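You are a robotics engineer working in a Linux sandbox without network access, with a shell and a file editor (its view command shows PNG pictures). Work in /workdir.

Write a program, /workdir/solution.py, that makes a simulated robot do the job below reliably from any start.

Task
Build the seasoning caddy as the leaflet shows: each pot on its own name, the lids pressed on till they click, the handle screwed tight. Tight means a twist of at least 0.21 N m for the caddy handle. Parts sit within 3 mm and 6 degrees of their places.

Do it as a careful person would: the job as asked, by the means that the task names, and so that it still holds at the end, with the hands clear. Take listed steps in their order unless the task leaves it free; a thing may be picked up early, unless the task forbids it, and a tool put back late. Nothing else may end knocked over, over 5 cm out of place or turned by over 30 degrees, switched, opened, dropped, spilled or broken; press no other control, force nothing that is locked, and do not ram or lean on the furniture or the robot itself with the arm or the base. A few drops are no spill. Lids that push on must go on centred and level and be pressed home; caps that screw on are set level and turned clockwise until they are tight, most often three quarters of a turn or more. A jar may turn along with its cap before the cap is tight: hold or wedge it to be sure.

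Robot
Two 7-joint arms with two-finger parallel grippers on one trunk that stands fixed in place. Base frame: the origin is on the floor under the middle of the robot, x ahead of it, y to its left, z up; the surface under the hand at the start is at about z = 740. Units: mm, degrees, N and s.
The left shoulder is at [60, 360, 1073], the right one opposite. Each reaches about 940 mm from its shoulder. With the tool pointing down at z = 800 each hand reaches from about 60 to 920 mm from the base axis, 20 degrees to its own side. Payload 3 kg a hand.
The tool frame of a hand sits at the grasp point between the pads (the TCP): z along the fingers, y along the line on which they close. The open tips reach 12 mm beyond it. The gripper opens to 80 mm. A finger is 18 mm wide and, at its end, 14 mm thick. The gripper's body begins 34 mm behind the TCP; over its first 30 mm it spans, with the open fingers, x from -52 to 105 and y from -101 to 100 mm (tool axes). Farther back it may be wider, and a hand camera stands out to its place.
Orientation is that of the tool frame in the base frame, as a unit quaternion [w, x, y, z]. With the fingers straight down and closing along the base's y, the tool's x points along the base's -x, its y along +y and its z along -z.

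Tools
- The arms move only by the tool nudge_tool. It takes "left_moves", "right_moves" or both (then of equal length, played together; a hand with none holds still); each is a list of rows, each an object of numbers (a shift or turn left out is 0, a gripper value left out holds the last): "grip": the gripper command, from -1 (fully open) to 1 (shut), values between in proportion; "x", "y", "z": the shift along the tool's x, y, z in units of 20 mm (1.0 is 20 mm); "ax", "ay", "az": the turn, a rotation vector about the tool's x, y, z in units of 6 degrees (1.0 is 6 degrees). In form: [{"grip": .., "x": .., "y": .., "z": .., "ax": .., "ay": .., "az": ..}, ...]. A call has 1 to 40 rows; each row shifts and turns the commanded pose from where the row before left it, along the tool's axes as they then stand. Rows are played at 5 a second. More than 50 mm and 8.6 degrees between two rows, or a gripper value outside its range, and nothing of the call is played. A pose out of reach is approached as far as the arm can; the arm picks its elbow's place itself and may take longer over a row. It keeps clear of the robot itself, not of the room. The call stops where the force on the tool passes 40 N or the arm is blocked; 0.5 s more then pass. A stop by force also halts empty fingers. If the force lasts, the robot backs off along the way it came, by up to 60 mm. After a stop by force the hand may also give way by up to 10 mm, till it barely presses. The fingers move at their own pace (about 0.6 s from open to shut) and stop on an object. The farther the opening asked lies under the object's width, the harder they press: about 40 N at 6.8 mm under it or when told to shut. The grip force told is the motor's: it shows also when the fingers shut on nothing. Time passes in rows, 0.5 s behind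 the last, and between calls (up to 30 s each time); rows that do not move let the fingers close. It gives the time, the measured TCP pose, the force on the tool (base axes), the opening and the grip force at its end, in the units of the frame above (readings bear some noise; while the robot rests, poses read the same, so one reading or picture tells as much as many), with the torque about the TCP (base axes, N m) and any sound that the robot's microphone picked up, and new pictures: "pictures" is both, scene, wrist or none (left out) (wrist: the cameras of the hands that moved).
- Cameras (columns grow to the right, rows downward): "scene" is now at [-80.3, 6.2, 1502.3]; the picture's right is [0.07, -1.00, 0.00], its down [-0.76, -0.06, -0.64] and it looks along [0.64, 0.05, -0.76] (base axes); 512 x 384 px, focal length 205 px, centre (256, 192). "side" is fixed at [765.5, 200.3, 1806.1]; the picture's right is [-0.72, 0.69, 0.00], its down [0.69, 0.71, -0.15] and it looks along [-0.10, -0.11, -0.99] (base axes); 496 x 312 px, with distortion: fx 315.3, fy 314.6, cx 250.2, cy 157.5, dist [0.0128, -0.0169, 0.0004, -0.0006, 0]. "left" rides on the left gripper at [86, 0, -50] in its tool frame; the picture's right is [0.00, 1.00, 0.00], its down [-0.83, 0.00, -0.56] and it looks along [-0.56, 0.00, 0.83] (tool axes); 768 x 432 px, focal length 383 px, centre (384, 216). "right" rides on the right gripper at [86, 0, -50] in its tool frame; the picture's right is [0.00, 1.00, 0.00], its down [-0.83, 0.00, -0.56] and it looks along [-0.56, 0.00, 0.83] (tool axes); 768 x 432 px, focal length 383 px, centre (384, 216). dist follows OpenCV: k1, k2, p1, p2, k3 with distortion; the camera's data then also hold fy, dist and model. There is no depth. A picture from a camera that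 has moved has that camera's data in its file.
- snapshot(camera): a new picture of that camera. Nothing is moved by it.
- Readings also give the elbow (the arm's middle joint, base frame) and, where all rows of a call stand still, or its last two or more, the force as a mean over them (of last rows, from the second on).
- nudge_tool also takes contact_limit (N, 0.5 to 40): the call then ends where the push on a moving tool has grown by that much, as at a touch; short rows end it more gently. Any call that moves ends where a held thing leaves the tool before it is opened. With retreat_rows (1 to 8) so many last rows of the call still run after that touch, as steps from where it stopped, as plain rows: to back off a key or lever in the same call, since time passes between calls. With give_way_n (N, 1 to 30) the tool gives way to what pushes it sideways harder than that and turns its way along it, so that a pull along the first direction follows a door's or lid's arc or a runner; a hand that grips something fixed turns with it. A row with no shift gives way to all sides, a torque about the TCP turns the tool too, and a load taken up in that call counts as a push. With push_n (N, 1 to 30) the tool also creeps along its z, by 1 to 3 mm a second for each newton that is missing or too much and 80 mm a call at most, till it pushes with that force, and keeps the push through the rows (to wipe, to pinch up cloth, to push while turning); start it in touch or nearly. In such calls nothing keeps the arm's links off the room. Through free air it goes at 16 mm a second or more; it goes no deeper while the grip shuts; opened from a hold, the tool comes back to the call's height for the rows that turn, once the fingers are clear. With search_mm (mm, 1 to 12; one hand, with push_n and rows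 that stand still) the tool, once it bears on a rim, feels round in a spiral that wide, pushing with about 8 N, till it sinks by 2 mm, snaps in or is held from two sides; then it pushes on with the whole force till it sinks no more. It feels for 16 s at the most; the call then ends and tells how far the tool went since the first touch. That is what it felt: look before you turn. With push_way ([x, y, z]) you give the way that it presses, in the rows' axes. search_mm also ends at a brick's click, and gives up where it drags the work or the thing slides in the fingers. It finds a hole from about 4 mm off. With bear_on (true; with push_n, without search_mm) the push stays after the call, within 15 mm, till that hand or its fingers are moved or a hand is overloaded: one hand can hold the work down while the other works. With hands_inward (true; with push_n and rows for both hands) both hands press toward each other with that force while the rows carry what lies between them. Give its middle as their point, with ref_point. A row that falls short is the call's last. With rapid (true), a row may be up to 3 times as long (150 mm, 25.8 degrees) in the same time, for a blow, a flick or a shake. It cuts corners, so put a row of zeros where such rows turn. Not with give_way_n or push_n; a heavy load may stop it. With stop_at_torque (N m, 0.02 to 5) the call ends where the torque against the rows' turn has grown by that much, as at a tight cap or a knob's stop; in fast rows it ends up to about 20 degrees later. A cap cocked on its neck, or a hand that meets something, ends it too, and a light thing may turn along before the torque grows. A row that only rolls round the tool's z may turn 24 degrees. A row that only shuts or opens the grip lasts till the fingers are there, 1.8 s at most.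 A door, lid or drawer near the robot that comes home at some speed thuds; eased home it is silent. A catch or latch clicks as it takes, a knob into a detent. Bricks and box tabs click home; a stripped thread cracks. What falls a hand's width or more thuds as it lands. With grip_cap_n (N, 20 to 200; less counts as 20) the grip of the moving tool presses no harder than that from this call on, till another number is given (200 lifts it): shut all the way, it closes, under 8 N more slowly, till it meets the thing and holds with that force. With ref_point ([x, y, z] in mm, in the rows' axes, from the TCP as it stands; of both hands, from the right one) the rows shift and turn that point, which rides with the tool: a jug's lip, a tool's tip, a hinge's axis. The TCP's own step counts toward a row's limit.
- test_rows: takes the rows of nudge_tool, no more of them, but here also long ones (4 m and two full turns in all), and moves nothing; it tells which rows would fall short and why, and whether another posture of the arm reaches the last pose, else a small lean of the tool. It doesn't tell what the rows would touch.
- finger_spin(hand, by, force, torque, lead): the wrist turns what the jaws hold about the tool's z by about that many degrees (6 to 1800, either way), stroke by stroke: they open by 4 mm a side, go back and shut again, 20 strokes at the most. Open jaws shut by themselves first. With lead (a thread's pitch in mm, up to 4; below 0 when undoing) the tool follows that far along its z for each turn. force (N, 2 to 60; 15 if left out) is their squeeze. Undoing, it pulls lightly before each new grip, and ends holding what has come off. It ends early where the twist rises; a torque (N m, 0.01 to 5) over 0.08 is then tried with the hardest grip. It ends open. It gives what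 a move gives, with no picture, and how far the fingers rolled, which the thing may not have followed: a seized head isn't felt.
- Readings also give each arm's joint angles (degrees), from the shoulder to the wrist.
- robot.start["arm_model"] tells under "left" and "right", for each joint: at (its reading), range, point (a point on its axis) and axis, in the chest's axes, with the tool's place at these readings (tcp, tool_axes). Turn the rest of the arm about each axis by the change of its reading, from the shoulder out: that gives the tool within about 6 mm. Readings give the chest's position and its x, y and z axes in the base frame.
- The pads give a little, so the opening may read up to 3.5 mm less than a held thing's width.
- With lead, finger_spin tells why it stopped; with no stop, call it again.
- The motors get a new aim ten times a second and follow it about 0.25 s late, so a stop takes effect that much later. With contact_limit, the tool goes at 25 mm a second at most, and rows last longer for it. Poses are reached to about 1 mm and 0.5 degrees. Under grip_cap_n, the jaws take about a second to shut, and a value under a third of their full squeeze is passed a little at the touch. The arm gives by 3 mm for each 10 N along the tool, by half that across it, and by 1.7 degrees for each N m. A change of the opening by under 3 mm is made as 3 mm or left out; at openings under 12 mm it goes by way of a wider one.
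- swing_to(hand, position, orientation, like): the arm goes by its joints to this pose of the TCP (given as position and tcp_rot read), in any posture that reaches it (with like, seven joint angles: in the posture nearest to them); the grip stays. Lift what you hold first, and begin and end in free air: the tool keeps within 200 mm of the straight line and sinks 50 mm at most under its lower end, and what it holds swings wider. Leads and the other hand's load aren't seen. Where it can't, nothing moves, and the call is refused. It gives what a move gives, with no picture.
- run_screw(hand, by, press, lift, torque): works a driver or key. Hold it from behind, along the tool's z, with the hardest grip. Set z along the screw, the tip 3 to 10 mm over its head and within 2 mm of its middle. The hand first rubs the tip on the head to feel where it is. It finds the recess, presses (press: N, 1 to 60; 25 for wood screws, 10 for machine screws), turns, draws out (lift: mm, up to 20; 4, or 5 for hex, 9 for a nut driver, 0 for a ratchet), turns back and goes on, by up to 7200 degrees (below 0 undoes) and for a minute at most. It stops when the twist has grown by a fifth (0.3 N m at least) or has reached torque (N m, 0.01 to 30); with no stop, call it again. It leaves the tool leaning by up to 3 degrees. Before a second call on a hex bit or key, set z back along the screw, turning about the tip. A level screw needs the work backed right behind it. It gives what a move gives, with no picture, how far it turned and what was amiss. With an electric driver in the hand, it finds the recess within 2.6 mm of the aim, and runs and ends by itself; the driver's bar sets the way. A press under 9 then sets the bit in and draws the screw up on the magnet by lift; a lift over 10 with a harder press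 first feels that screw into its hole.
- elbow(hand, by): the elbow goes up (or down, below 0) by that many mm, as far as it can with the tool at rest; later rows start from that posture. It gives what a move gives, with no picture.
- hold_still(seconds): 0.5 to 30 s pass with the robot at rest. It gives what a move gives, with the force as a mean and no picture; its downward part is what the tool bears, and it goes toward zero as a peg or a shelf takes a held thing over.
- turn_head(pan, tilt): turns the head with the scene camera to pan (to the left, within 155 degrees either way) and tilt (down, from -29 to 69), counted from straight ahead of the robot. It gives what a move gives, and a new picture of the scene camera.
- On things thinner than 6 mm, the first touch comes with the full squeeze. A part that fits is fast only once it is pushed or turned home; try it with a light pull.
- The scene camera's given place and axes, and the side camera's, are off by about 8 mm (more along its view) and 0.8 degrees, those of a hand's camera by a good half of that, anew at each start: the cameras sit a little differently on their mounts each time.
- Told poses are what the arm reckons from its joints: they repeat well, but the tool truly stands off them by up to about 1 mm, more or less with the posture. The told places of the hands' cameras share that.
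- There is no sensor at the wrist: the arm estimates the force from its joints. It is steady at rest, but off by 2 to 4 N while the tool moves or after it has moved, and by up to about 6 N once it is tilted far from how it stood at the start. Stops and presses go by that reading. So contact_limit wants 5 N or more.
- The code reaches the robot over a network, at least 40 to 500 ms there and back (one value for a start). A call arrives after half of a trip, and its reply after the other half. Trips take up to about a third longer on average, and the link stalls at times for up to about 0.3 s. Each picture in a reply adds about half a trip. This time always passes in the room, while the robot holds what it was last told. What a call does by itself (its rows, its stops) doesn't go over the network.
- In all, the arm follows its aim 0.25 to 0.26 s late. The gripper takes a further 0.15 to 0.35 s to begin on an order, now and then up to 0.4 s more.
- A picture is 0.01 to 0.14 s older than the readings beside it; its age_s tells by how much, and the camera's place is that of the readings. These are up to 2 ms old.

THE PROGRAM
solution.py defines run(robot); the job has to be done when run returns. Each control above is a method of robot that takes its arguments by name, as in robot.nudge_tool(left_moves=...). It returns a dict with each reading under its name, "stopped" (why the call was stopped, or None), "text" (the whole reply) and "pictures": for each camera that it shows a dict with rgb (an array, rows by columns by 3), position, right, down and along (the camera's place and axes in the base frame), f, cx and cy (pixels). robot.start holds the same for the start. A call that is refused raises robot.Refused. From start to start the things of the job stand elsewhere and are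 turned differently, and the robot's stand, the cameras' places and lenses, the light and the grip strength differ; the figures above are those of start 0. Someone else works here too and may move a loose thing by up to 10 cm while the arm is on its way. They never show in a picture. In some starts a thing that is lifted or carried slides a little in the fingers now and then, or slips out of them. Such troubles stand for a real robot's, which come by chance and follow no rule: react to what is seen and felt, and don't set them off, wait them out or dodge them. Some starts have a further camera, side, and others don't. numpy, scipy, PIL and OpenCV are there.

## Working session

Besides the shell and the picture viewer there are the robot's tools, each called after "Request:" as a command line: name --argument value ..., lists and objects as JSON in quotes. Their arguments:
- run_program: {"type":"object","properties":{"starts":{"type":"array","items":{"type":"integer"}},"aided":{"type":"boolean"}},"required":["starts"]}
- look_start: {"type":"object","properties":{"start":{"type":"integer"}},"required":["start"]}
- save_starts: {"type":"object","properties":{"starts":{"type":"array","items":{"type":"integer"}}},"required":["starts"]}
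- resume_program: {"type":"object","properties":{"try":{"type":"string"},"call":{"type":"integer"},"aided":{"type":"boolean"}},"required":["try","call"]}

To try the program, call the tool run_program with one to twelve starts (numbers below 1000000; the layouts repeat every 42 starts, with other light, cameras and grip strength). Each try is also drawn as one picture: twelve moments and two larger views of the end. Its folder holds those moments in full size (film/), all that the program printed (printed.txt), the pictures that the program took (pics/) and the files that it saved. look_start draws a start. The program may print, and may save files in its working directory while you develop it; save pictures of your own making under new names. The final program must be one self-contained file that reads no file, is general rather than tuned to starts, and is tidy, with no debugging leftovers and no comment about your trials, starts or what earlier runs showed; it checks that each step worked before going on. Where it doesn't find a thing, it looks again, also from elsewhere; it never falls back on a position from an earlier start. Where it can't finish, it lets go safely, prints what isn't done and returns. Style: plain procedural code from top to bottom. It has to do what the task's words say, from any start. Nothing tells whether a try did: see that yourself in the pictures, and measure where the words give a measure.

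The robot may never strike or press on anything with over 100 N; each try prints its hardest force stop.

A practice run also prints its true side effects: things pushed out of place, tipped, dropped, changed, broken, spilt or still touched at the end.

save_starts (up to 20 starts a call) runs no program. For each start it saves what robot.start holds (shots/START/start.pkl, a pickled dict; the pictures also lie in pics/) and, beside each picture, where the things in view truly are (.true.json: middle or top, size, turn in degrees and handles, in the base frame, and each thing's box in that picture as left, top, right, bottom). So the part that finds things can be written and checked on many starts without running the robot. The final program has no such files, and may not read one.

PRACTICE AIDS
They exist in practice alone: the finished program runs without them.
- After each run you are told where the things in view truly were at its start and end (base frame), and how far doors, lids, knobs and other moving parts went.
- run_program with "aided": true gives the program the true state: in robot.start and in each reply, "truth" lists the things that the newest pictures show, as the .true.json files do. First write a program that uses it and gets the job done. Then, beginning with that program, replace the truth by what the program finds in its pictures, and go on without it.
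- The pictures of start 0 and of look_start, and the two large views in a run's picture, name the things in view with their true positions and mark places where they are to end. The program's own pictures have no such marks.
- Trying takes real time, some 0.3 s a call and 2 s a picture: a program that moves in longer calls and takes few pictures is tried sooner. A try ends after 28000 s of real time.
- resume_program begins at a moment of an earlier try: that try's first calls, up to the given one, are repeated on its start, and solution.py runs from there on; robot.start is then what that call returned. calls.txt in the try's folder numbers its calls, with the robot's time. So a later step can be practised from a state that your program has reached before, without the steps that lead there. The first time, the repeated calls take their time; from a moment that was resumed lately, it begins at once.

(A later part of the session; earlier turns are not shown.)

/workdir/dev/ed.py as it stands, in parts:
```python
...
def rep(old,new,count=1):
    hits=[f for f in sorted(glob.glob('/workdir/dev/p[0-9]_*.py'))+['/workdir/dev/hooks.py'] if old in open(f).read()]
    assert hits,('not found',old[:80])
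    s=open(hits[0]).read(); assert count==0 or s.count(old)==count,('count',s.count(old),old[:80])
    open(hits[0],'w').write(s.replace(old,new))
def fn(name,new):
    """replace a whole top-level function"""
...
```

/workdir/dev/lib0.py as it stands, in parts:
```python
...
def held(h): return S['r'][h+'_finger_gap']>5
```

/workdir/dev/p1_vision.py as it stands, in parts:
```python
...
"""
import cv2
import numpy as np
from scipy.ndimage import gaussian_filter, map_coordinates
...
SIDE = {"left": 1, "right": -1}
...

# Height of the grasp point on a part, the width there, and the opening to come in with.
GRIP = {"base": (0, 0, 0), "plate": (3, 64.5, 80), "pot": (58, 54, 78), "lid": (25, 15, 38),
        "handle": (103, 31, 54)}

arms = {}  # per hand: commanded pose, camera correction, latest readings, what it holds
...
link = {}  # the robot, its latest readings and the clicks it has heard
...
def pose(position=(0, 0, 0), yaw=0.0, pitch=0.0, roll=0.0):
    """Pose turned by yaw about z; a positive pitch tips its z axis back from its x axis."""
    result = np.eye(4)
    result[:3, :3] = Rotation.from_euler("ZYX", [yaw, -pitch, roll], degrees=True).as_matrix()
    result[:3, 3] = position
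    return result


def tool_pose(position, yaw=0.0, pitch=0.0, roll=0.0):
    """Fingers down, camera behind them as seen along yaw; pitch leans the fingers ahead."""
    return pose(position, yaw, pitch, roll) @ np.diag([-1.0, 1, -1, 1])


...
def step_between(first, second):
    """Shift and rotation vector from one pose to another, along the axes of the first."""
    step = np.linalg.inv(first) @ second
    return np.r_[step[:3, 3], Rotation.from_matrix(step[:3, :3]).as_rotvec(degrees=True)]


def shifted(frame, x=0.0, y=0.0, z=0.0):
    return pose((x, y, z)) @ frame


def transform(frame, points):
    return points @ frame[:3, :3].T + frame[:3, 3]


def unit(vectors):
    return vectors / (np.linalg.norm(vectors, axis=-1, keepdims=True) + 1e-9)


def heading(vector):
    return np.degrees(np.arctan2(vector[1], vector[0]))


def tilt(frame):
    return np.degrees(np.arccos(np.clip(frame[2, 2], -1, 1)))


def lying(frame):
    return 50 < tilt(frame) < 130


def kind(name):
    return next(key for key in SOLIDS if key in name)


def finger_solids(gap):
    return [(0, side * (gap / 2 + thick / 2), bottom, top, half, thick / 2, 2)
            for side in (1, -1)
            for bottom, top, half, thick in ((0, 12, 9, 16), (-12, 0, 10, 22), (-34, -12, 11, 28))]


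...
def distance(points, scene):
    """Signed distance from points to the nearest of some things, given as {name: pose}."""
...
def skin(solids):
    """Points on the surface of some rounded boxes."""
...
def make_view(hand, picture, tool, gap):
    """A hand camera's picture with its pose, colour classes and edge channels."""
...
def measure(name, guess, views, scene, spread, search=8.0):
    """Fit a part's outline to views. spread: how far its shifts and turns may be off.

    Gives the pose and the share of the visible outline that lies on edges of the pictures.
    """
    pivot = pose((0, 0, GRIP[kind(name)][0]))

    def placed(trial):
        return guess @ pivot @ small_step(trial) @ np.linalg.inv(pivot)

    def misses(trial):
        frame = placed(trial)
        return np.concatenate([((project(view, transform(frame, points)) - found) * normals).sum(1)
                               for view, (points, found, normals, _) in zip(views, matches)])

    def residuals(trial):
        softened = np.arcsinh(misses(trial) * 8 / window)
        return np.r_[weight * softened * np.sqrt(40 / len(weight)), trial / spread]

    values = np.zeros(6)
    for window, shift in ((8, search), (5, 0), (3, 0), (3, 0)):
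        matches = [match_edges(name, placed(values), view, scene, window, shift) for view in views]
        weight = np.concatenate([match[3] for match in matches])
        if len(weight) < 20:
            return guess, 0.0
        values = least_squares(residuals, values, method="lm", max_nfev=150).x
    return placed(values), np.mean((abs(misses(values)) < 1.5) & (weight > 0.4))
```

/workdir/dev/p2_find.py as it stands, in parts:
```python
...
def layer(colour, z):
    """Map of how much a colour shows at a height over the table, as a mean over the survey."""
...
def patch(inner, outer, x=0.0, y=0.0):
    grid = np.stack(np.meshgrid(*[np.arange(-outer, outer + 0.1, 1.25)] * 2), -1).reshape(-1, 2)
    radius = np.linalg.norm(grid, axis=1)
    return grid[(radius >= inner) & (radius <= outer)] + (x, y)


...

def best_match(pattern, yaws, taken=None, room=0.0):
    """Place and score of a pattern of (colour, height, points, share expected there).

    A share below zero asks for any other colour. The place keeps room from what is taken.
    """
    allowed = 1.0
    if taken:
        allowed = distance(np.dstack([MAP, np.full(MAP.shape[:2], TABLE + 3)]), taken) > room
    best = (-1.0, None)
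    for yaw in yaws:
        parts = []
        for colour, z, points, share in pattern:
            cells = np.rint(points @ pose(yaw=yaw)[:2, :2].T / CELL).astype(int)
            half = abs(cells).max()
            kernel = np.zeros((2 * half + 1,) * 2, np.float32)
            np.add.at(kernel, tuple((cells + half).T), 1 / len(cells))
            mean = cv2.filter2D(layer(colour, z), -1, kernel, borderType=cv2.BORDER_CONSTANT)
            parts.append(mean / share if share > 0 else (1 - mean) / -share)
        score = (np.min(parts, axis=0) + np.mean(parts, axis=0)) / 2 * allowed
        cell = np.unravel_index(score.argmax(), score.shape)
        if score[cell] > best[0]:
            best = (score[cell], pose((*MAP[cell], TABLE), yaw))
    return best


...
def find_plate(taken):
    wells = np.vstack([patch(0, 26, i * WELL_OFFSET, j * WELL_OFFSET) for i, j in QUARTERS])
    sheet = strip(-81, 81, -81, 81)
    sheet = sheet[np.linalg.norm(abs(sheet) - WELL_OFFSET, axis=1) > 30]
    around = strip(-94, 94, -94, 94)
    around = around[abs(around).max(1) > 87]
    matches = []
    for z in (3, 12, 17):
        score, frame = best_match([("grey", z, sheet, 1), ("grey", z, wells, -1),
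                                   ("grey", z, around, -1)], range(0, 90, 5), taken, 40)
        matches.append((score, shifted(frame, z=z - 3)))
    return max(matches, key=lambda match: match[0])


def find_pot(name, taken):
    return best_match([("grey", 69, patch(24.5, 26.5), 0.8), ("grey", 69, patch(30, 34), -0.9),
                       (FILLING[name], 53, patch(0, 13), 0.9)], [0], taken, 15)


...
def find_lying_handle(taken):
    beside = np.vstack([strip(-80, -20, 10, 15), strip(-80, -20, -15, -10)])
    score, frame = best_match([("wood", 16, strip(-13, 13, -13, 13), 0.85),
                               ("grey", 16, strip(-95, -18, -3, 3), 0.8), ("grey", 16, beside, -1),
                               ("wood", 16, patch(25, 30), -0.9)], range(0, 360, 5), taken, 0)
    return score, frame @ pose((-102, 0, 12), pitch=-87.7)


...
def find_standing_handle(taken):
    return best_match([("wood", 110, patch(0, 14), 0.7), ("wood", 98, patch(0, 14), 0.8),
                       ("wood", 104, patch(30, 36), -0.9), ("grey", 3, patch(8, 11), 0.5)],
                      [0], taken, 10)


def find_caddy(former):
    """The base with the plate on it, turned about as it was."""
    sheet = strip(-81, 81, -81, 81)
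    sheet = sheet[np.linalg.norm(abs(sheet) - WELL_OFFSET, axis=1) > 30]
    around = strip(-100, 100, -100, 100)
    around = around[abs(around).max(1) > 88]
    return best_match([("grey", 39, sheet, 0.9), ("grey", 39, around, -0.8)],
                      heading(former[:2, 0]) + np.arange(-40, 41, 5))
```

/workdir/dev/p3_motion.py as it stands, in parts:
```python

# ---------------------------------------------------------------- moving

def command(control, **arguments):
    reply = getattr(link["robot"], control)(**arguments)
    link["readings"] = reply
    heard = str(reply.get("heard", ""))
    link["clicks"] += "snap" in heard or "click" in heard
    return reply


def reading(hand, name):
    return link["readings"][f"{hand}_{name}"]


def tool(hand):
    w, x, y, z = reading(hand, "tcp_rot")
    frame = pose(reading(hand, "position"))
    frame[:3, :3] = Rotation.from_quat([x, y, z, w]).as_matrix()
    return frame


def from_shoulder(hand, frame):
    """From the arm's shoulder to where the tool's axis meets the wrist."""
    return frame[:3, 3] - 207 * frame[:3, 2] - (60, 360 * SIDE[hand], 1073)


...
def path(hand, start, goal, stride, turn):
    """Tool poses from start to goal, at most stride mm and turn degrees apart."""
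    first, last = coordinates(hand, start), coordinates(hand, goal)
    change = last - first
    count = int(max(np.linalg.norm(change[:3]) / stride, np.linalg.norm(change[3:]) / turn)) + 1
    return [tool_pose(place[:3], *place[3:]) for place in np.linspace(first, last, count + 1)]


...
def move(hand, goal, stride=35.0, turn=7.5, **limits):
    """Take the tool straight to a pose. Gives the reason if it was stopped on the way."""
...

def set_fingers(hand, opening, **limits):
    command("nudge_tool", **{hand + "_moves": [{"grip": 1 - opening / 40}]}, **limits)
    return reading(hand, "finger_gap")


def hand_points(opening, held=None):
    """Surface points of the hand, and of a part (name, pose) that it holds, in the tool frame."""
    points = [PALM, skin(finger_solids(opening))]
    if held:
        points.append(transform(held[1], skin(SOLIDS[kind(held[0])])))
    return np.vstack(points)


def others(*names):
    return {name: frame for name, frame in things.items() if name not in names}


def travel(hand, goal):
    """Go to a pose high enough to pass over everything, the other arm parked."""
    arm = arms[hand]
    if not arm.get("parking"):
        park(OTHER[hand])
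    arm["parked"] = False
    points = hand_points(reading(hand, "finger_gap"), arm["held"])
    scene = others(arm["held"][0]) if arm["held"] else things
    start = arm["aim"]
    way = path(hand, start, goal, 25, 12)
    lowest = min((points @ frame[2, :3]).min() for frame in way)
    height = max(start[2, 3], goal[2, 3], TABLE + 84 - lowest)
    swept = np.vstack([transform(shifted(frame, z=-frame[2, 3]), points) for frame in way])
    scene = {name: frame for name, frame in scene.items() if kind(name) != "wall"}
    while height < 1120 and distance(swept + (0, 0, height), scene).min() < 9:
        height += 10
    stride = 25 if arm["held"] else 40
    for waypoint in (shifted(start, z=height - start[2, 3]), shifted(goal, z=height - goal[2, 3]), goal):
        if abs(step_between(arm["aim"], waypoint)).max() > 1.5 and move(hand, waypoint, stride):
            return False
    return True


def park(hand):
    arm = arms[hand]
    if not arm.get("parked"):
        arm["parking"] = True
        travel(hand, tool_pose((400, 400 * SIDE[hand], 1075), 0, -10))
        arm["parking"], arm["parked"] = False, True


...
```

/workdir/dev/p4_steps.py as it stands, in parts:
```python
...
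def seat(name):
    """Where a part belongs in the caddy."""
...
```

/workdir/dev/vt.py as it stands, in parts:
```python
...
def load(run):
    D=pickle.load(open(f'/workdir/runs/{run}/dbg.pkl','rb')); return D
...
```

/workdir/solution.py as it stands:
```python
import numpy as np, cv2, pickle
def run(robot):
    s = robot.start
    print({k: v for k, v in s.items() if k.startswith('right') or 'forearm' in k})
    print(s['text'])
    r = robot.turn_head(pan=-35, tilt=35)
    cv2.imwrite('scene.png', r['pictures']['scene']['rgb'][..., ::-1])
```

View /workdir/dev/m.png

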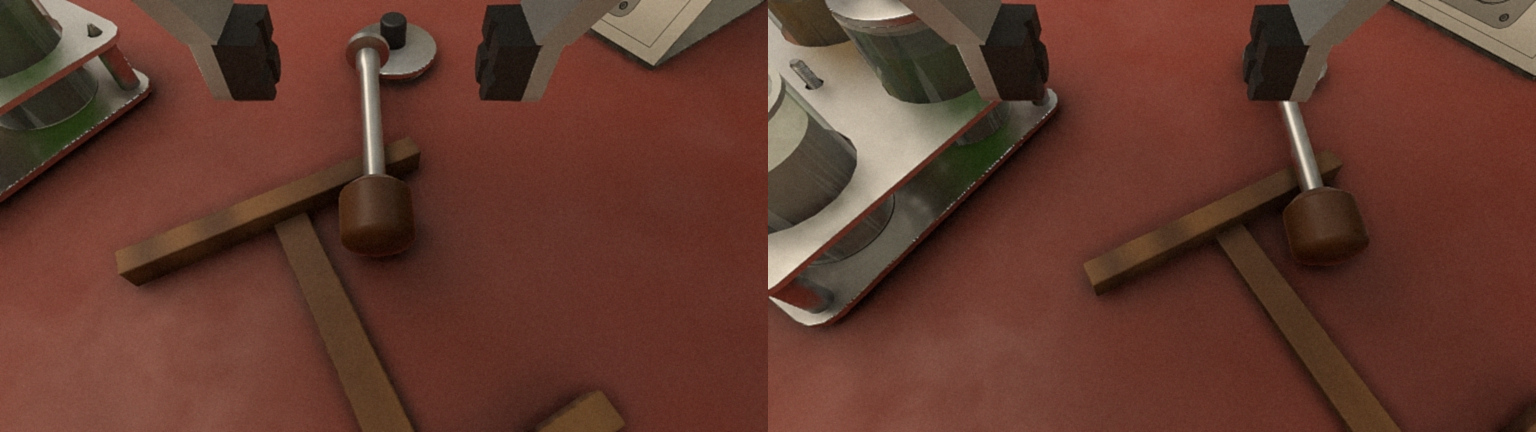

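```bash
cd /workdir/dev
cat ed.py; python3 - <<'E'
from ed import *
fn('stretch','''def posture(hand, frame):
    """The arm at a tool pose with its elbow up: distance from shoulder to wrist (719 when
    straight), the forearm's roll, the wrist's bend, and the hand's twist from mid-range."""
    line, along = from_shoulder(hand, frame), frame[:3, 2]
    forearm = line
    for _ in range(5):
        offset = unit(forearm - (forearm @ along) * along)
        wrist = line - 88 * offset
        reach = np.linalg.norm(wrist)
        slope = np.arccos(np.clip((reach ** 2 + 47600) / (786 * reach), -1, 1)) + 0.21
        across = unit(np.cross((0, 0, 1), wrist))
        forearm = np.cos(slope) * unit(wrist) + np.sin(slope) * np.cross(across, unit(wrist))
    roll = heading((along @ np.cross(across, forearm), along @ across))
    twist = heading((-offset @ frame[:3, 0], -offset @ frame[:3, 1])) + 45 * SIDE[hand]
    return reach, roll, np.degrees(np.arccos(forearm @ along)), (twist + 180) % 360 - 180
''')
E
cat > x1.py <<'E'

def run(robot):
    link.update(robot=robot, readings=robot.start, clicks=0)
    for hand in SIDE: arms[hand] = {"aim": tool(hand), "correction": np.eye(4), "held": None}
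    np.set_printoptions(precision=0, suppress=True, linewidth=200)
    def show(t):
        print(t, 'model', np.array(posture('right', tool('right'))), 'J', np.array(reading('right', 'joint angles')), 'E', np.array(reading('right', 'elbow')))
    park('left'); park('right'); show('park')
    for x, y, yaw, pitch in [(550,-150,90,0),(550,-150,-90,-75),(550,-150,90,60),(650,-300,90,-75),(500,-200,-120,-60),(450,-250,0,-60),(800,-250,20,60),(600,-100,-60,-75),(550,-350,60,-70)]:
        g = tool_pose((x, y, 1000), yaw, pitch)
        s = move('right', g); show(f'{x,y,yaw,pitch} {s and s[:40]}')
        e = reading('right','elbow')
        command('elbow', hand='right', by=150); show('   up')
        arms['right']['aim'] = tool('right')
        move('right', tool_pose((400,-400,1075),0,-10)); show('   back')
E
cat p1_vision.py p2_find.py p3_motion.py x1.py > ../solution.py
```

```text
import glob
def rep(old,new,count=1):
    hits=[f for f in sorted(glob.glob('/workdir/dev/p[0-9]_*.py'))+['/workdir/dev/hooks.py'] if old in open(f).read()]
    assert hits,('not found',old[:80])
    s=open(hits[0]).read(); assert count==0 or s.count(old)==count,('count',s.count(old),old[:80])
    open(hits[0],'w').write(s.replace(old,new))
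def fn(name,new):
    """replace a whole top-level function"""
    import re
    for f in sorted(glob.glob('/workdir/dev/p[0-9]_*.py')):
        s=open(f).read(); m=re.search(r'^def '+name+r'\(.*?(?=^\n\n\S|\Z)',s,re.S|re.M)
        if m:
            new=new.strip('\n')
            open(f,'w').write(s[:m.start()]+(new+'\n' if new else '')+(s[m.end():] if new else s[m.end():].lstrip('\n'))); return
    raise KeyError(name)
```

Request:
run_program --starts '[36]' --aided true

```text
start 36: the program ran to its end; ended at 79 s after 31 calls; force stops 0; side effects: none; picture: runs/019_start36/film.png
truly, at the start (base frame, mm): caddy base middle [531.0, 8.0, 766.0], turned -114.0 degrees; caddy well plate middle [630.0, -220.0, 755.0], turned -90.0 degrees; chilli seasoning pot middle [655.0, 378.0, 775.0], turned -68.0 degrees; sugar seasoning pot middle [874.0, 308.0, 775.0], turned -37.0 degrees; peanut seasoning pot middle [722.0, 239.0, 775.0], turned -94.0 degrees; herb seasoning pot middle [483.0, 195.0, 775.0], turned 58.0 degrees; seasoning pot lid middle [748.0, -21.0, 754.0], turned 124.0 degrees; seasoning pot lid middle [615.0, 226.0, 754.0], turned 59.0 degrees; seasoning pot lid middle [757.0, -368.0, 754.0], turned 162.0 degrees; seasoning pot lid middle [777.0, -229.0, 754.0], turned 40.0 degrees; caddy handle middle [543.0, -374.0, 754.0], turned 23.0 degrees; wooden plate rest middle [630.0, -220.0, 747.0], turned -90.0 degrees; wooden peg stand middle [620.0, -355.0, 751.0], turned -90.0 degrees
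truly, at the end (base frame, mm): caddy base middle [531.0, 8.0, 766.0], turned -114.0 degrees; caddy well plate middle [630.0, -220.0, 755.0], turned -90.0 degrees; chilli seasoning pot middle [655.0, 378.0, 775.0], turned -68.0 degrees; sugar seasoning pot middle [874.0, 308.0, 775.0], turned -37.0 degrees; peanut seasoning pot middle [722.0, 239.0, 775.0], turned -94.0 degrees; herb seasoning pot middle [483.0, 195.0, 775.0], turned 58.0 degrees; seasoning pot lid middle [748.0, -21.0, 754.0], turned 124.0 degrees; seasoning pot lid middle [615.0, 226.0, 754.0], turned 59.0 degrees; seasoning pot lid middle [757.0, -368.0, 754.0], turned 162.0 degrees; seasoning pot lid middle [777.0, -229.0, 754.0], turned 40.0 degrees; caddy handle middle [543.0, -374.0, 754.0], turned 23.0 degrees; wooden peg stand middle [620.0, -355.0, 751.0], turned -90.0 degrees; wooden plate rest middle [630.0, -220.0, 747.0], turned -90.0 degrees
 1386.]
(550, -150, -90, -75) None model [437.  83.  76. -84.] J [  3.  10.   1. 132.  83.  76.  39.] E [ 193. -352. 1371.]
   up model [437.  83.  76. -84.] J [  3.  10.   1. 132.  83.  76.  39.] E [ 193. -352. 1371.]
   back model [366.  -1.  74. -39.] J [  1. -31.  -7. 146.  -4.  74.  -3.] E [ -31. -372. 1386.]
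(550, -150, 90, 60) None model [436.  74.  63.  87.] J [ 108.  -32.  -95.  136.   47.   39. -118.] E [ 192. -498. 1338.]
   up model [435.  74.  63.  87.] J [ 118.  -13. -108.  134.   65.   53. -128.] E [ 176. -409. 1374.]
   back model [368.  -1.  75. -39.] J [ 105.   59. -125.  143.   37.   91.  -45.] E [  60. -105. 1277.]
(650, -300, 90, -75) None model [585. -62.  98.  -0.] J [ 80.  66. -74. 103. -11.  71. -74.] E [ 188.  -79. 1180.]
   up model [583. -62.  98.  -0.] J [ 47.  34. -27. 100. -52.  89. -49.] E [ 250. -212. 1293.]
   back model [365.  -1.  74. -40.] J [ 27. -36. -29. 146. -16.  77.  10.] E [ -33. -452. 1372.]
(500, -200, -120, -60) None model [327. 101.  41. -92.] J [ 38. -15. -26. 153.  99.  36.  45.] E [  76. -393. 1397.]
   up model [327. 101.  42. -92.] J [ 38. -15. -26. 153.  99.  36.  45.] E [  76. -394. 1397.]
   back model [365.  -1.  74. -39.] J [ 28. -36. -30. 146. -17.  77.   9.] E [ -32. -455. 1371.]
(450, -250, 0, -60) None model [545.  10. 112. -54.] J [ 36.  21. -28. 108.  14. 114.   2.] E [ 230. -285. 1342.]
   up model [545.  10. 112. -54.] J [ 36.  21. -28. 108.  14. 114.   2.] E [ 230. -286. 1342.]
   back model [366.  -1.  74. -39.] J [ 29. -36. -31. 146. -17.  77.  10.] E [ -33. -460. 1370.]
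(800, -250, 20, 60) None model [563. 158.  14.  50.] J [  27.   30.  -18.   98.  124.   14. -122.] E [ 274. -279. 1306.]
   up model [562. 157.  14.  50.] J [  27.   30.  -18.   98.  124.   14. -122.] E [ 273. -279. 1307.]
   back model [364.  -1.  74. -39.] J [ 25. -35. -28. 146. -16.  76.   8.] E [ -34. -447. 1373.]
(600, -100, -60, -75) None model [585.  64.  98. -90.] J [ 24.  34. -21.  98.  71. 105.  43.] E [ 292. -291. 1293.]
   up model [583.  64.  97. -90.] J [ 24.  34. -21.  98.  71. 105.  42.] E [ 291. -291. 1294.]
   back model [365.  -1.  74. -39.] J [ 26. -35. -29. 146. -16.  76.   9.] E [ -33. -450. 1373.]
(550, -350, 60, -70) None model [568. -41. 109. -12.] J [ 42.  29. -27. 104. -34. 104. -39.] E [ 246. -242. 1314.]
   up model [567. -41. 109. -12.] J [ 21.  26.  -3. 103. -40. 109. -33.] E [ 261. -286. 1319.]
   back model [366.  -1.  74. -39.] J [  4. -31.  -9. 146.  -5.  74.  -2.] E [ -32. -379. 1386.]
```

```bash
cd /workdir/dev; python3 - <<'E'
from ed import *
fn('posture','''def posture(hand, frame):
    """Joint angles for a tool pose with the elbow straight up, and the distance from shoulder
    to wrist, which is 719 for the straight arm."""
    line, along = from_shoulder(hand, frame), frame[:3, 2]
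    forearm = line
    for _ in range(5):
        offset = unit(forearm - (forearm @ along) * along)
        wrist = line - 88 * offset
        reach = np.linalg.norm(wrist)
        slope = np.arccos(np.clip((reach ** 2 + 47600) / (786 * reach), -1, 1)) + 0.21
        across = unit(np.cross((0, 0, 1), wrist))
        forearm = np.cos(slope) * unit(wrist) + np.sin(slope) * np.cross(across, unit(wrist))
    upper = wrist - 384 * forearm + 82.5 * np.cross(across, forearm)
    shoulder = heading((upper[2], upper @ np.cross(across, (0, 0, 1)))) - 14.6
    descent = heading((forearm @ np.cross(across, (0, 0, 1)), -forearm[2]))
    roll = heading((along @ np.cross(across, forearm), along @ across))
    twist = heading((-offset @ frame[:3, 0], -offset @ frame[:3, 1])) * SIDE[hand]
    return np.array([-heading(wrist) * SIDE[hand], shoulder, 0, descent + 90 - shoulder,
                     -roll * SIDE[hand], np.degrees(np.arccos(forearm @ along)),
                     (twist + 225) % 360 - 225]), reach
''')
E
cat > x1.py <<'E'

def run(robot):
    link.update(robot=robot, readings=robot.start, clicks=0)
    for hand in SIDE: arms[hand] = {"aim": tool(hand), "correction": np.eye(4), "held": None}
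    np.set_printoptions(precision=0, suppress=True, linewidth=200)
    def show(h, t):
        print(t, round(link['readings']['time_s']), 'm', posture(h, tool(h))[0], 'J', np.array(reading(h, 'joint angles')), 'E', np.array(reading(h, 'elbow')))
    def swing(h, g):
        x, y, z, w = Rotation.from_matrix(g[:3, :3]).as_quat()
        try: command('swing_to', hand=h, position=g[:3, 3].tolist(), orientation=[w, x, y, z], like=posture(h, g)[0].tolist())
        except robot.Refused as e: print(e)
        arms[h]['aim'] = tool(h); show(h, f'sw {step_between(g, tool(h))}')
    park('left'); park('right')
    for x, y, yaw, pitch in [(550,-150,90,60),(650,-300,90,-75),(550,-300,0,0)]:
        swing('right', tool_pose((x, y, 1000), yaw, pitch))
    for yaw in (-100, 180, 0):
        move('right', tool_pose((550,-300,1000), yaw)); show('right', f'yaw {yaw}')
    for x, y, yaw, pitch in [(550,150,60,-70),(550,300,-170,0)]:
        swing('left', tool_pose((x, y, 1000), yaw, pitch))
E
cat p1_vision.py p2_find.py p3_motion.py x1.py > ../solution.py
```

```text
(no output)
```

Request:
run_program --starts '[36]'

```text
start 36: the program ran to its end; ended at 42 s after 12 calls; force stops 0; side effects: none; picture: runs/020_start36/film.png
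truly, at the start (base frame, mm): caddy base middle [531.0, 8.0, 766.0], turned -114.0 degrees; caddy well plate middle [630.0, -220.0, 755.0], turned -90.0 degrees; chilli seasoning pot middle [655.0, 378.0, 775.0], turned -68.0 degrees; sugar seasoning pot middle [874.0, 308.0, 775.0], turned -37.0 degrees; peanut seasoning pot middle [722.0, 239.0, 775.0], turned -94.0 degrees; herb seasoning pot middle [483.0, 195.0, 775.0], turned 58.0 degrees; seasoning pot lid middle [748.0, -21.0, 754.0], turned 124.0 degrees; seasoning pot lid middle [615.0, 226.0, 754.0], turned 59.0 degrees; seasoning pot lid middle [757.0, -368.0, 754.0], turned 162.0 degrees; seasoning pot lid middle [777.0, -229.0, 754.0], turned 40.0 degrees; caddy handle middle [543.0, -374.0, 754.0], turned 23.0 degrees; wooden plate rest middle [630.0, -220.0, 747.0], turned -90.0 degrees; wooden peg stand middle [620.0, -355.0, 751.0], turned -90.0 degrees
truly, at the end (base frame, mm): caddy base middle [531.0, 8.0, 766.0], turned -114.0 degrees; caddy well plate middle [630.0, -220.0, 755.0], turned -90.0 degrees; chilli seasoning pot middle [655.0, 378.0, 775.0], turned -68.0 degrees; sugar seasoning pot middle [874.0, 308.0, 775.0], turned -37.0 degrees; peanut seasoning pot middle [722.0, 239.0, 775.0], turned -94.0 degrees; herb seasoning pot middle [483.0, 195.0, 775.0], turned 58.0 degrees; seasoning pot lid middle [748.0, -21.0, 754.0], turned 124.0 degrees; seasoning pot lid middle [615.0, 226.0, 754.0], turned 59.0 degrees; seasoning pot lid middle [757.0, -368.0, 754.0], turned 162.0 degrees; seasoning pot lid middle [777.0, -229.0, 754.0], turned 40.0 degrees; caddy handle middle [543.0, -374.0, 754.0], turned 23.0 degrees; wooden peg stand middle [620.0, -355.0, 751.0], turned -90.0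 degrees; wooden plate rest middle [630.0, -220.0, 747.0], turned -90.0 degrees
sw [ 0.  0.  0. -0. -0.  0.] 10 m [   8.    5.    0.  133.   74.   63. -131.] J [   9.    5.   -1.  133.   74.   63. -132.] E [ 167. -344. 1381.]
sw [-0. -0.  0.  0.  0. -0.] 14 m [ 25.  32.   0.  99. -62.  98. -45.] J [ 25.  32.  -1.  99. -62.  98. -45.] E [ 274. -260. 1299.]
sw [-0.  0. -0. -0.  0.  0.] 17 m [  7.  -4.   0. 134.   0.  50.   7.] J [  9.  -4.  -2. 134.   0.  50.   7.] E [ 120. -353. 1394.]
yaw -100 20 m [  7.  -4.   0. 134.  -0.  50. 107.] J [  5.  -4.   2. 134.   0.  50. 107.] E [ 120. -352. 1394.]
yaw 180 29 m [   7.   -4.    0.  135.    0.   49. -173.] J [  14.   -4.   -7.  135.   -0.   49. -173.] E [ 119. -355. 1394.]
yaw 0 34 m [  7.  -4.   0. 134.  -0.  50.   8.] J [  7.  -4.   0. 134.  -0.  50.   8.] E [ 120. -352. 1394.]
sw [ 0. -0.  0. -0. -0. -0.] 37 m [  4.  21.   0. 112.  57.  94.  41.] J [  2.  21.   1. 112.  57.  94.  41.] E [ 251.  350. 1338.]
sw [-0. -0.  0.  0. -0.  0.] 42 m [   7.   -4.    0.  134.   -0.   50. -163.] J [   1.   -4.    6.  134.    0.   50. -164.] E [ 120.  350. 1394.]
```

```bash
cd /workdir/dev; cp p3_motion.py old_p3.txt; cp p4_steps.py old_p4.txt; python3 - <<'E'
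from ed import *
rep('''import cv2
import numpy''','''from collections import namedtuple
from itertools import product

import cv2
import numpy''')
rep('''# Height of the grasp point on a part, the width there, and the opening to come in with.
GRIP = {"base": (0, 0, 0), "plate": (3, 64.5, 80), "pot": (58, 54, 78), "lid": (25, 15, 38),
        "handle": (103, 31, 54)}
''','''# Where a part can be gripped, how wide it is there, and the opening to come in with.
Grip = namedtuple("Grip", "height width opening")
GRIPS = {"plate": [Grip(3, 64.5, 80)], "pot": [Grip(58, 54, 78)], "lid": [Grip(25, 15, 38)],
         "handle": [Grip(103, 31, 48), Grip(60, 10, 30), Grip(40, 10, 30)]}

# A planned carry. The spins turn the hand about the part's axis, the pitch leans it.
Way = namedtuple("Way", "cost hand grip pitch pick_spin target drop_spin")
''')
rep('''    pivot = pose((0, 0, GRIP[kind(name)][0]))''','''    pivot = pose((0, 0, 0 if name == "base" else GRIPS[kind(name)][0].height))''')
rep('''def best_match(pattern, yaws, taken=None, room=0.0):
    """Place and score of a pattern of (colour, height, points, share expected there).

    A share below zero asks for any other colour. The place keeps room from what is taken.
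    """
    allowed = 1.0
    if taken:
        allowed = distance(np.dstack([MAP, np.full(MAP.shape[:2], TABLE + 3)]), taken) > room
''','''def clear_of(taken, room):
    """Mask of the map's cells that keep some room from things."""
    return distance(np.dstack([MAP, np.full(MAP.shape[:2], TABLE + 3)]), taken) > room


def best_match(pattern, yaws, allowed=True):
    """Score and place of a pattern of (colour, height, points, share expected there).

    A share below zero asks for any other colour.
    """
''')
rep('range(0, 90, 5), taken, 40)','range(0, 90, 5), clear_of(taken, 40))')
rep('[0], taken, 15)','[0], clear_of(taken, 15))',2)
rep('''("wood", 16, patch(25, 30), -0.9)], range(0, 360, 5), taken, 0)''','''("wood", 16, patch(25, 30), -0.9)],
                              range(0, 360, 5), clear_of(taken, 0))''')
rep('[0], taken, 10)','[0], clear_of(taken, 10))')
rep('''                      heading(former[:2, 0]) + np.arange(-40, 41, 5))''','''                      heading(former[:2, 0]) + np.arange(-40, 41, 5),
                      np.linalg.norm(MAP - former[:2, 3], axis=2) < 130)''')
E
python3 - <<'E'
s=open('/workdir/dev/p3_motion.py').read()
i=s.index('def set_fingers'); head=s[:i]
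open('/workdir/dev/p3_motion.py','w').write(head+'''def set_fingers(hand, opening, **limits):
    command("nudge_tool", **{hand + "_moves": [{"grip": 1 - opening / 40}]}, **limits)


def swing(hand, goal):
    """Turn the tool in free air by the joints, into the posture with the elbow up."""
    x, y, z, w = Rotation.from_matrix(goal[:3, :3]).as_quat()
    try:
        stopped = command("swing_to", hand=hand, position=goal[:3, 3].tolist(),
                          orientation=[w, x, y, z], like=posture(hand, goal)[0].tolist())["stopped"]
    except link["robot"].Refused as refusal:
        stopped = str(refusal)
    arms[hand]["aim"] = tool(hand)
    return stopped


def elbow_astray(hand):
    elbow = np.subtract(reading(hand, "elbow")[:2], (60, 360 * SIDE[hand]))
    x, y = unit(from_shoulder(hand, tool(hand))[:2])
    return abs(elbow @ (-y, x)) > 55


def hand_points(opening, held=None):
    """Surface points of the hand, and of a part (name, pose) that it holds, in the tool frame."""
    points = [PALM, skin(finger_solids(opening))]
    if held:
        points.append(transform(held[1], skin(SOLIDS[kind(held[0])])))
    return np.vstack(points)


def others(*names):
    return {name: frame for name, frame in things.items() if name not in names}


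def at_height(frame, z):
    return shifted(frame, z=z - frame[2, 3])


def pass_over(hand, goal):
    """Go up, across and down to a pose, just high enough to clear everything."""
    arm = arms[hand]
    points = hand_points(reading(hand, "finger_gap"), arm["held"])
    scene = others("left wall", "right wall", arm["held"] and arm["held"][0])
    start = arm["aim"]
    swept = np.vstack([transform(at_height(frame, 0), points)
                       for frame in path(hand, start, goal, 25, 12)])
    height = max(start[2, 3], goal[2, 3], TABLE + 80 - swept[:, 2].min())
    while height < 1120 and distance(swept + (0, 0, height), scene).min() < 9:
        height += 5
    for waypoint in (at_height(start, height), at_height(goal, height), goal):
        if abs(step_between(arm["aim"], waypoint)).max() > 1.5:
            if move(hand, waypoint, 25 if arm["held"] else 40):
                return False
    return True


def go_to(hand, goal):
    """Reach a pose. Steep leans are begun and ended by the joints, or the elbow would stray."""
    start = arms[hand]["aim"]
    if lean(start) > 40 or (elbow_astray(hand) and not arms[hand]["held"]):
        high = at_height(start, max(start[2, 3], SWING_HEIGHT))
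        upright = tool_pose(high[:3, 3], heading(from_shoulder(hand, high)))
        if move(hand, high, 25) or swing(hand, upright if lean(start) > 40 else high):
            return False
    if lean(goal) > 40:
        high = at_height(goal, SWING_HEIGHT)
        level = shifted(arms[hand]["aim"], *(high[:3, 3] - arms[hand]["aim"][:3, 3]))
        if not pass_over(hand, level) or swing(hand, high):
            return False
    return pass_over(hand, goal)


def park(hand):
    if not arms[hand]["parked"]:
        arms[hand]["parked"] = go_to(hand, tool_pose((400, 400 * SIDE[hand], 1075), 0, -10))


def travel(hand, goal):
    """Go to a pose with the other arm out of the way. False if something stopped the arm."""
    park(OTHER[hand])
    arms[hand]["parked"] = False
    return go_to(hand, goal)


def look(hand):
    picture = link["robot"].snapshot(camera=hand)["pictures"][hand]
    return make_view(hand, picture, tool(hand), reading(hand, "finger_gap"))


# ---------------------------------------------------------------- planning

# The pitches at which a part is gripped to be fitted, stood up, and moved as it lies.
PITCHES = {"plate": (0, 6, 12, 18), "pot": (0, 10, 20, 30), "lid": (0, 10, 20, 30),
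           "handle": (0, 6, 12)}
STAND_UP, LYING = (66, 78), (66, 78, 90, 102, 114)


def grasp(grip, spin, pitch):
    """The tool's pose in the frame of a part that it holds."""
    return tool_pose((0, 0, grip.height), spin, pitch)


def above_table(frame, opening):
    """The tool pose, raised if the finger tips would be under the table's top."""
    tips = np.array([[x, side * (opening / 2 + 12), 12] for x in (-8, 8) for side in (1, -1)])
    return shifted(frame, z=max(0.0, TABLE - transform(frame, tips)[:, 2].min()))


def posture_cost(hand, frame):
    """How awkward a tool pose is for an arm; infinite if it is out of its range."""
    if lean(frame) > 80 or frame[1, 3] * SIDE[hand] < -240:
        return np.inf
    (*_, roll, bend, twist), reach = posture(hand, frame)
    if not (240 < reach < 714 and abs(roll) < 115 and 20 < bend < 150 and abs(twist + 45) < 142):
        return np.inf
    return (lean(frame) / 2 + min(lean(frame), 40) ** 2 / 60 + max(0, reach - 670) ** 2 / 60
            + max(0, 40 - bend) ** 2 / 20 + (abs(twist) + abs(roll)) / 30)


def hand_places(hand, name, frame, grip, pitch, opening, scene):
    """The best spins, as (cost, spin), at which the hand has room on a part at a pose."""
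    if name == "plate":
        spins = range(45, 360, 90)
    elif lying(frame):
        spins = heading(frame[2, :2]) + np.array([0, 180, 12, 192, -12, 168])
    else:
        spins = range(0, 360, 15)
    poses = {spin: above_table(frame @ grasp(grip, spin, pitch), opening) for spin in spins}
    scene = {other: place for other, place in scene.items() if other != name and (
        kind(other) in ("wall", "leaflet") or np.linalg.norm((place - frame)[:2, 3]) < 380)}
    points, places = hand_points(opening), []
    for cost, spin in sorted((posture_cost(hand, poses[spin]), spin) for spin in spins):
        if cost == np.inf or sum(place[0] <= cost for place in places) >= 2:
            break
        placed = transform(poses[spin], points)
        room = min(distance(placed, scene).min(), placed[:len(PALM), 2].min() - TABLE - 14)
        rows, columns = np.rint((placed[placed[:, 2] < TABLE + 15, :2] - MAP[0, 0]) / CELL).T
        wood = map_coordinates(layer("wood", 12), [rows, columns], order=0).max(initial=0.45)
        if room > 1.5:
            places.append((cost + max(0, 12 - room) ** 2 / 4 + 120 * (wood - 0.45), spin))
    return sorted(places)[:2]


def picks(name, pitches, scene):
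    """Hand, grip, pitch and the best spins for every way of taking a part where it is."""
    grips = GRIPS[kind(name)][:None if lying(things[name]) else 1]
    signed = {sign * pitch for pitch in pitches for sign in (1, -1)}
    for hand, grip, pitch in product(SIDE, grips, signed):
        places = hand_places(hand, name, things[name], grip, pitch, grip.opening, scene)
        if places:
            yield hand, grip, pitch, places


def carries(name, targets, pitches):
    """Ways to carry a part to one of some places, cheapest first; the first place is the best."""
    if name == "plate" and things[name][2, 3] < TABLE + 4:
        pitches = [0]  # a plate flat on the table is held by the very tips of upright fingers
    ways = []
    for hand, grip, pitch, places in picks(name, pitches, things):
        for rank, target in enumerate(targets):
            drops = hand_places(hand, name, target, grip, pitch, grip.width + 10, things)
            ways += [Way(rank + start[0] + end[0], hand, grip, pitch, start[1], target, end[1])
                     for start, end in product(places, drops)]
    return sorted(ways, key=lambda way: way.cost)


def free_spots(name, size):
    """Some places on the bare table with this much room around them, the handiest first."""
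    bare = (layer("table", 3) + layer("red", 3) > 0.6).astype(np.uint8)
    room = cv2.distanceTransform(bare, cv2.DIST_L2, 5)[::8, ::8].ravel() * CELL
    spots = MAP[::8, ::8].reshape(-1, 2)
    points = np.c_[spots, np.full(len(spots), TABLE + 3)]
    room = np.minimum(room, distance(points, others(name))) - size
    from_caddy = np.linalg.norm(spots - things["base"][:2, 3], axis=1)
    detour = from_caddy + np.linalg.norm(spots - things[name][:2, 3], axis=1)
    cost = (detour / 4 + abs(spots[:, 0] - 540) / 2 + abs(spots[:, 1]) / 3
            + 2 * (50 - room).clip(0) + 2 * (190 + size - from_caddy).clip(0))
    chosen = []
    for index in np.argsort(cost):
        if room[index] > 10 and all(np.linalg.norm(spots[index] - spot) > 70 for spot in chosen):
            chosen.append(spots[index])
            if len(chosen) == 10:
                break
    return [pose((*spot, TABLE)) for spot in chosen]


def ways_to_lay_down(name):
    """Carries that leave a lying part lying, with its top toward the robot."""
    resting = pose((-58, 0, 12), pitch=-87.7) if name == "handle" else pose((-35, 0, 27), pitch=-90)
    targets = [spot @ pose(yaw=yaw) @ resting for spot in free_spots(name, 75) for yaw in (135, 225)]
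    return carries(name, targets, LYING)


def ways_to_pass_on(name):
    """Carries to a place on the table from where a part can go on to its seat."""
    size = {"plate": 120, "pot": 45, "lid": 35, "handle": 35}[kind(name)]
    source, targets = things[name], []
    for spot in free_spots(name, size):
        things[name] = spot
        if carries(name, [seat(name)], PITCHES[kind(name)]):
            targets.append(spot)
    things[name] = source
    if lying(source):
        return carries(name, targets, STAND_UP) or ways_to_lay_down(name)
    return carries(name, targets, PITCHES[kind(name)])
''')
from ed import *
rep('''# ---------------------------------------------------------------- moving

''','''# ---------------------------------------------------------------- moving

PALM = skin(SOLIDS["palm"])
SWING_HEIGHT = 990.0


''')
rep('''def lying(frame):''','''def lean(tool_frame):
    return 180 - tilt(tool_frame)


def lying(frame):''')
E
sed -n '/^def coordinates/,/^def rows_along/p' p3_motion.py | head -5; python3 - <<'E'
import json,glob
for s in (2,7):
  for f in glob.glob(f'/workdir/shots/{s}/pics/*scene.true.json'):
    for t in json.load(open(f))['things']:
        if 'handle' in t['name'] or 'wood' in t['name']: print(t)
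E
grep -A1 "lid 3" /workdir/runs/017_start7/trace.txt | head -0; python3 - <<'E'
import pickle
D=pickle.load(open('/workdir/runs/017_start7/dbg.pkl','rb'))
for i in (48,65): print([(t['centre'],t['yaw']) for t in D['views'][i]['truth'] if 'lid' in t['name'] and t['centre'][2]<760])
E
```

```text
def coordinates(hand, frame):
    """x, y, z, yaw, pitch, roll of a tool pose, the yaw counted within the wrist's range."""
    upright = Rotation.from_matrix(frame[:3, :3] @ np.diag([-1.0, 1, -1]))
    yaw, pitch, roll = upright.as_euler("ZYX", degrees=True)
    middle = heading(from_shoulder(hand, frame)) - 45 * SIDE[hand]
{'name': 'caddy handle', 'centre': [674.0, -143.0, 760.0], 'size': [32.0, 32.0, 117.0], 'yaw': 172.0, 'tilt': 95, 'foot_top_z': [736.0, 784.0], 'box': [284, 168, 307, 183]}
{'name': 'wooden plate rest', 'centre': [615.0, -210.0, 747.0], 'size': [144.0, 140.0, 14.0], 'yaw': -97.0, 'tilt': 0, 'foot_top_z': [740.0, 754.0], 'box': [294, 174, 326, 201]}
{'name': 'wooden peg stand', 'centre': [620.0, -355.0, 751.0], 'size': [60.0, 60.0, 23.0], 'yaw': -90.0, 'tilt': 0, 'foot_top_z': [740.0, 763.0], 'box': [334, 182, 347, 193]}
{'name': 'caddy handle', 'centre': [651.0, -149.0, 755.0], 'size': [32.0, 32.0, 117.0], 'yaw': -166.0, 'tilt': 88, 'foot_top_z': [736.0, 773.0], 'box': [294, 181, 304, 200]}
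{'name': 'wooden plate rest', 'centre': [680.0, -270.0, 747.0], 'size': [144.0, 140.0, 14.0], 'yaw': -90.0, 'tilt': 0, 'foot_top_z': [740.0, 754.0], 'box': [307, 179, 336, 197]}
{'name': 'wooden peg stand', 'centre': [670.0, -405.0, 751.0], 'size': [60.0, 60.0, 23.0], 'yaw': -90.0, 'tilt': 0, 'foot_top_z': [740.0, 763.0], 'box': [340, 187, 352, 196]}
[([852.0, -400.0, 754.0], -58.0)]
[([802.0, -330.0, 754.0], -62.0)]
```

```bash
cd /workdir/dev; wc -l p?_*.py; grep -n "^def " p3_motion.py | tr '\n' ' ' | sed 's/def //g'; cat build.sh
```

```text
  322 p1_vision.py
  134 p2_find.py
  306 p3_motion.py
  437 p4_steps.py
 1199 total
9:command(control, **arguments): 17:reading(hand, name): 21:tool(hand): 28:from_shoulder(hand, frame): 33:posture(hand, frame): 55:coordinates(hand, frame): 63:path(hand, start, goal, stride, turn): 71:rows_along(poses): 76:move(hand, goal, stride=35.0, turn=7.5, **limits): 90:move_exactly(hand, goal): 98:rise(hand, by, stride=15.0): 102:set_fingers(hand, opening, **limits): 106:swing(hand, goal): 118:elbow_astray(hand): 124:hand_points(opening, held=None): 132:others(*names): 136:at_height(frame, z): 140:pass_over(hand, goal): 158:go_to(hand, goal): 174:park(hand): 179:travel(hand, goal): 186:look(hand): 199:grasp(grip, spin, pitch): 204:above_table(frame, opening): 210:posture_cost(hand, frame): 221:hand_places(hand, name, frame, grip, pitch, opening, scene): 245:picks(name, pitches, scene): 255:carries(name, targets, pitches): 268:free_spots(name, size): 288:ways_to_lay_down(name): 295:ways_to_pass_on(name): #!/bin/bash
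cd /workdir; cat dev/p[0-9]_*.py > solution.py; [ "$1" = final ] || cat dev/hooks.py >> solution.py
python3 -c "import solution" && wc -l solution.py
```

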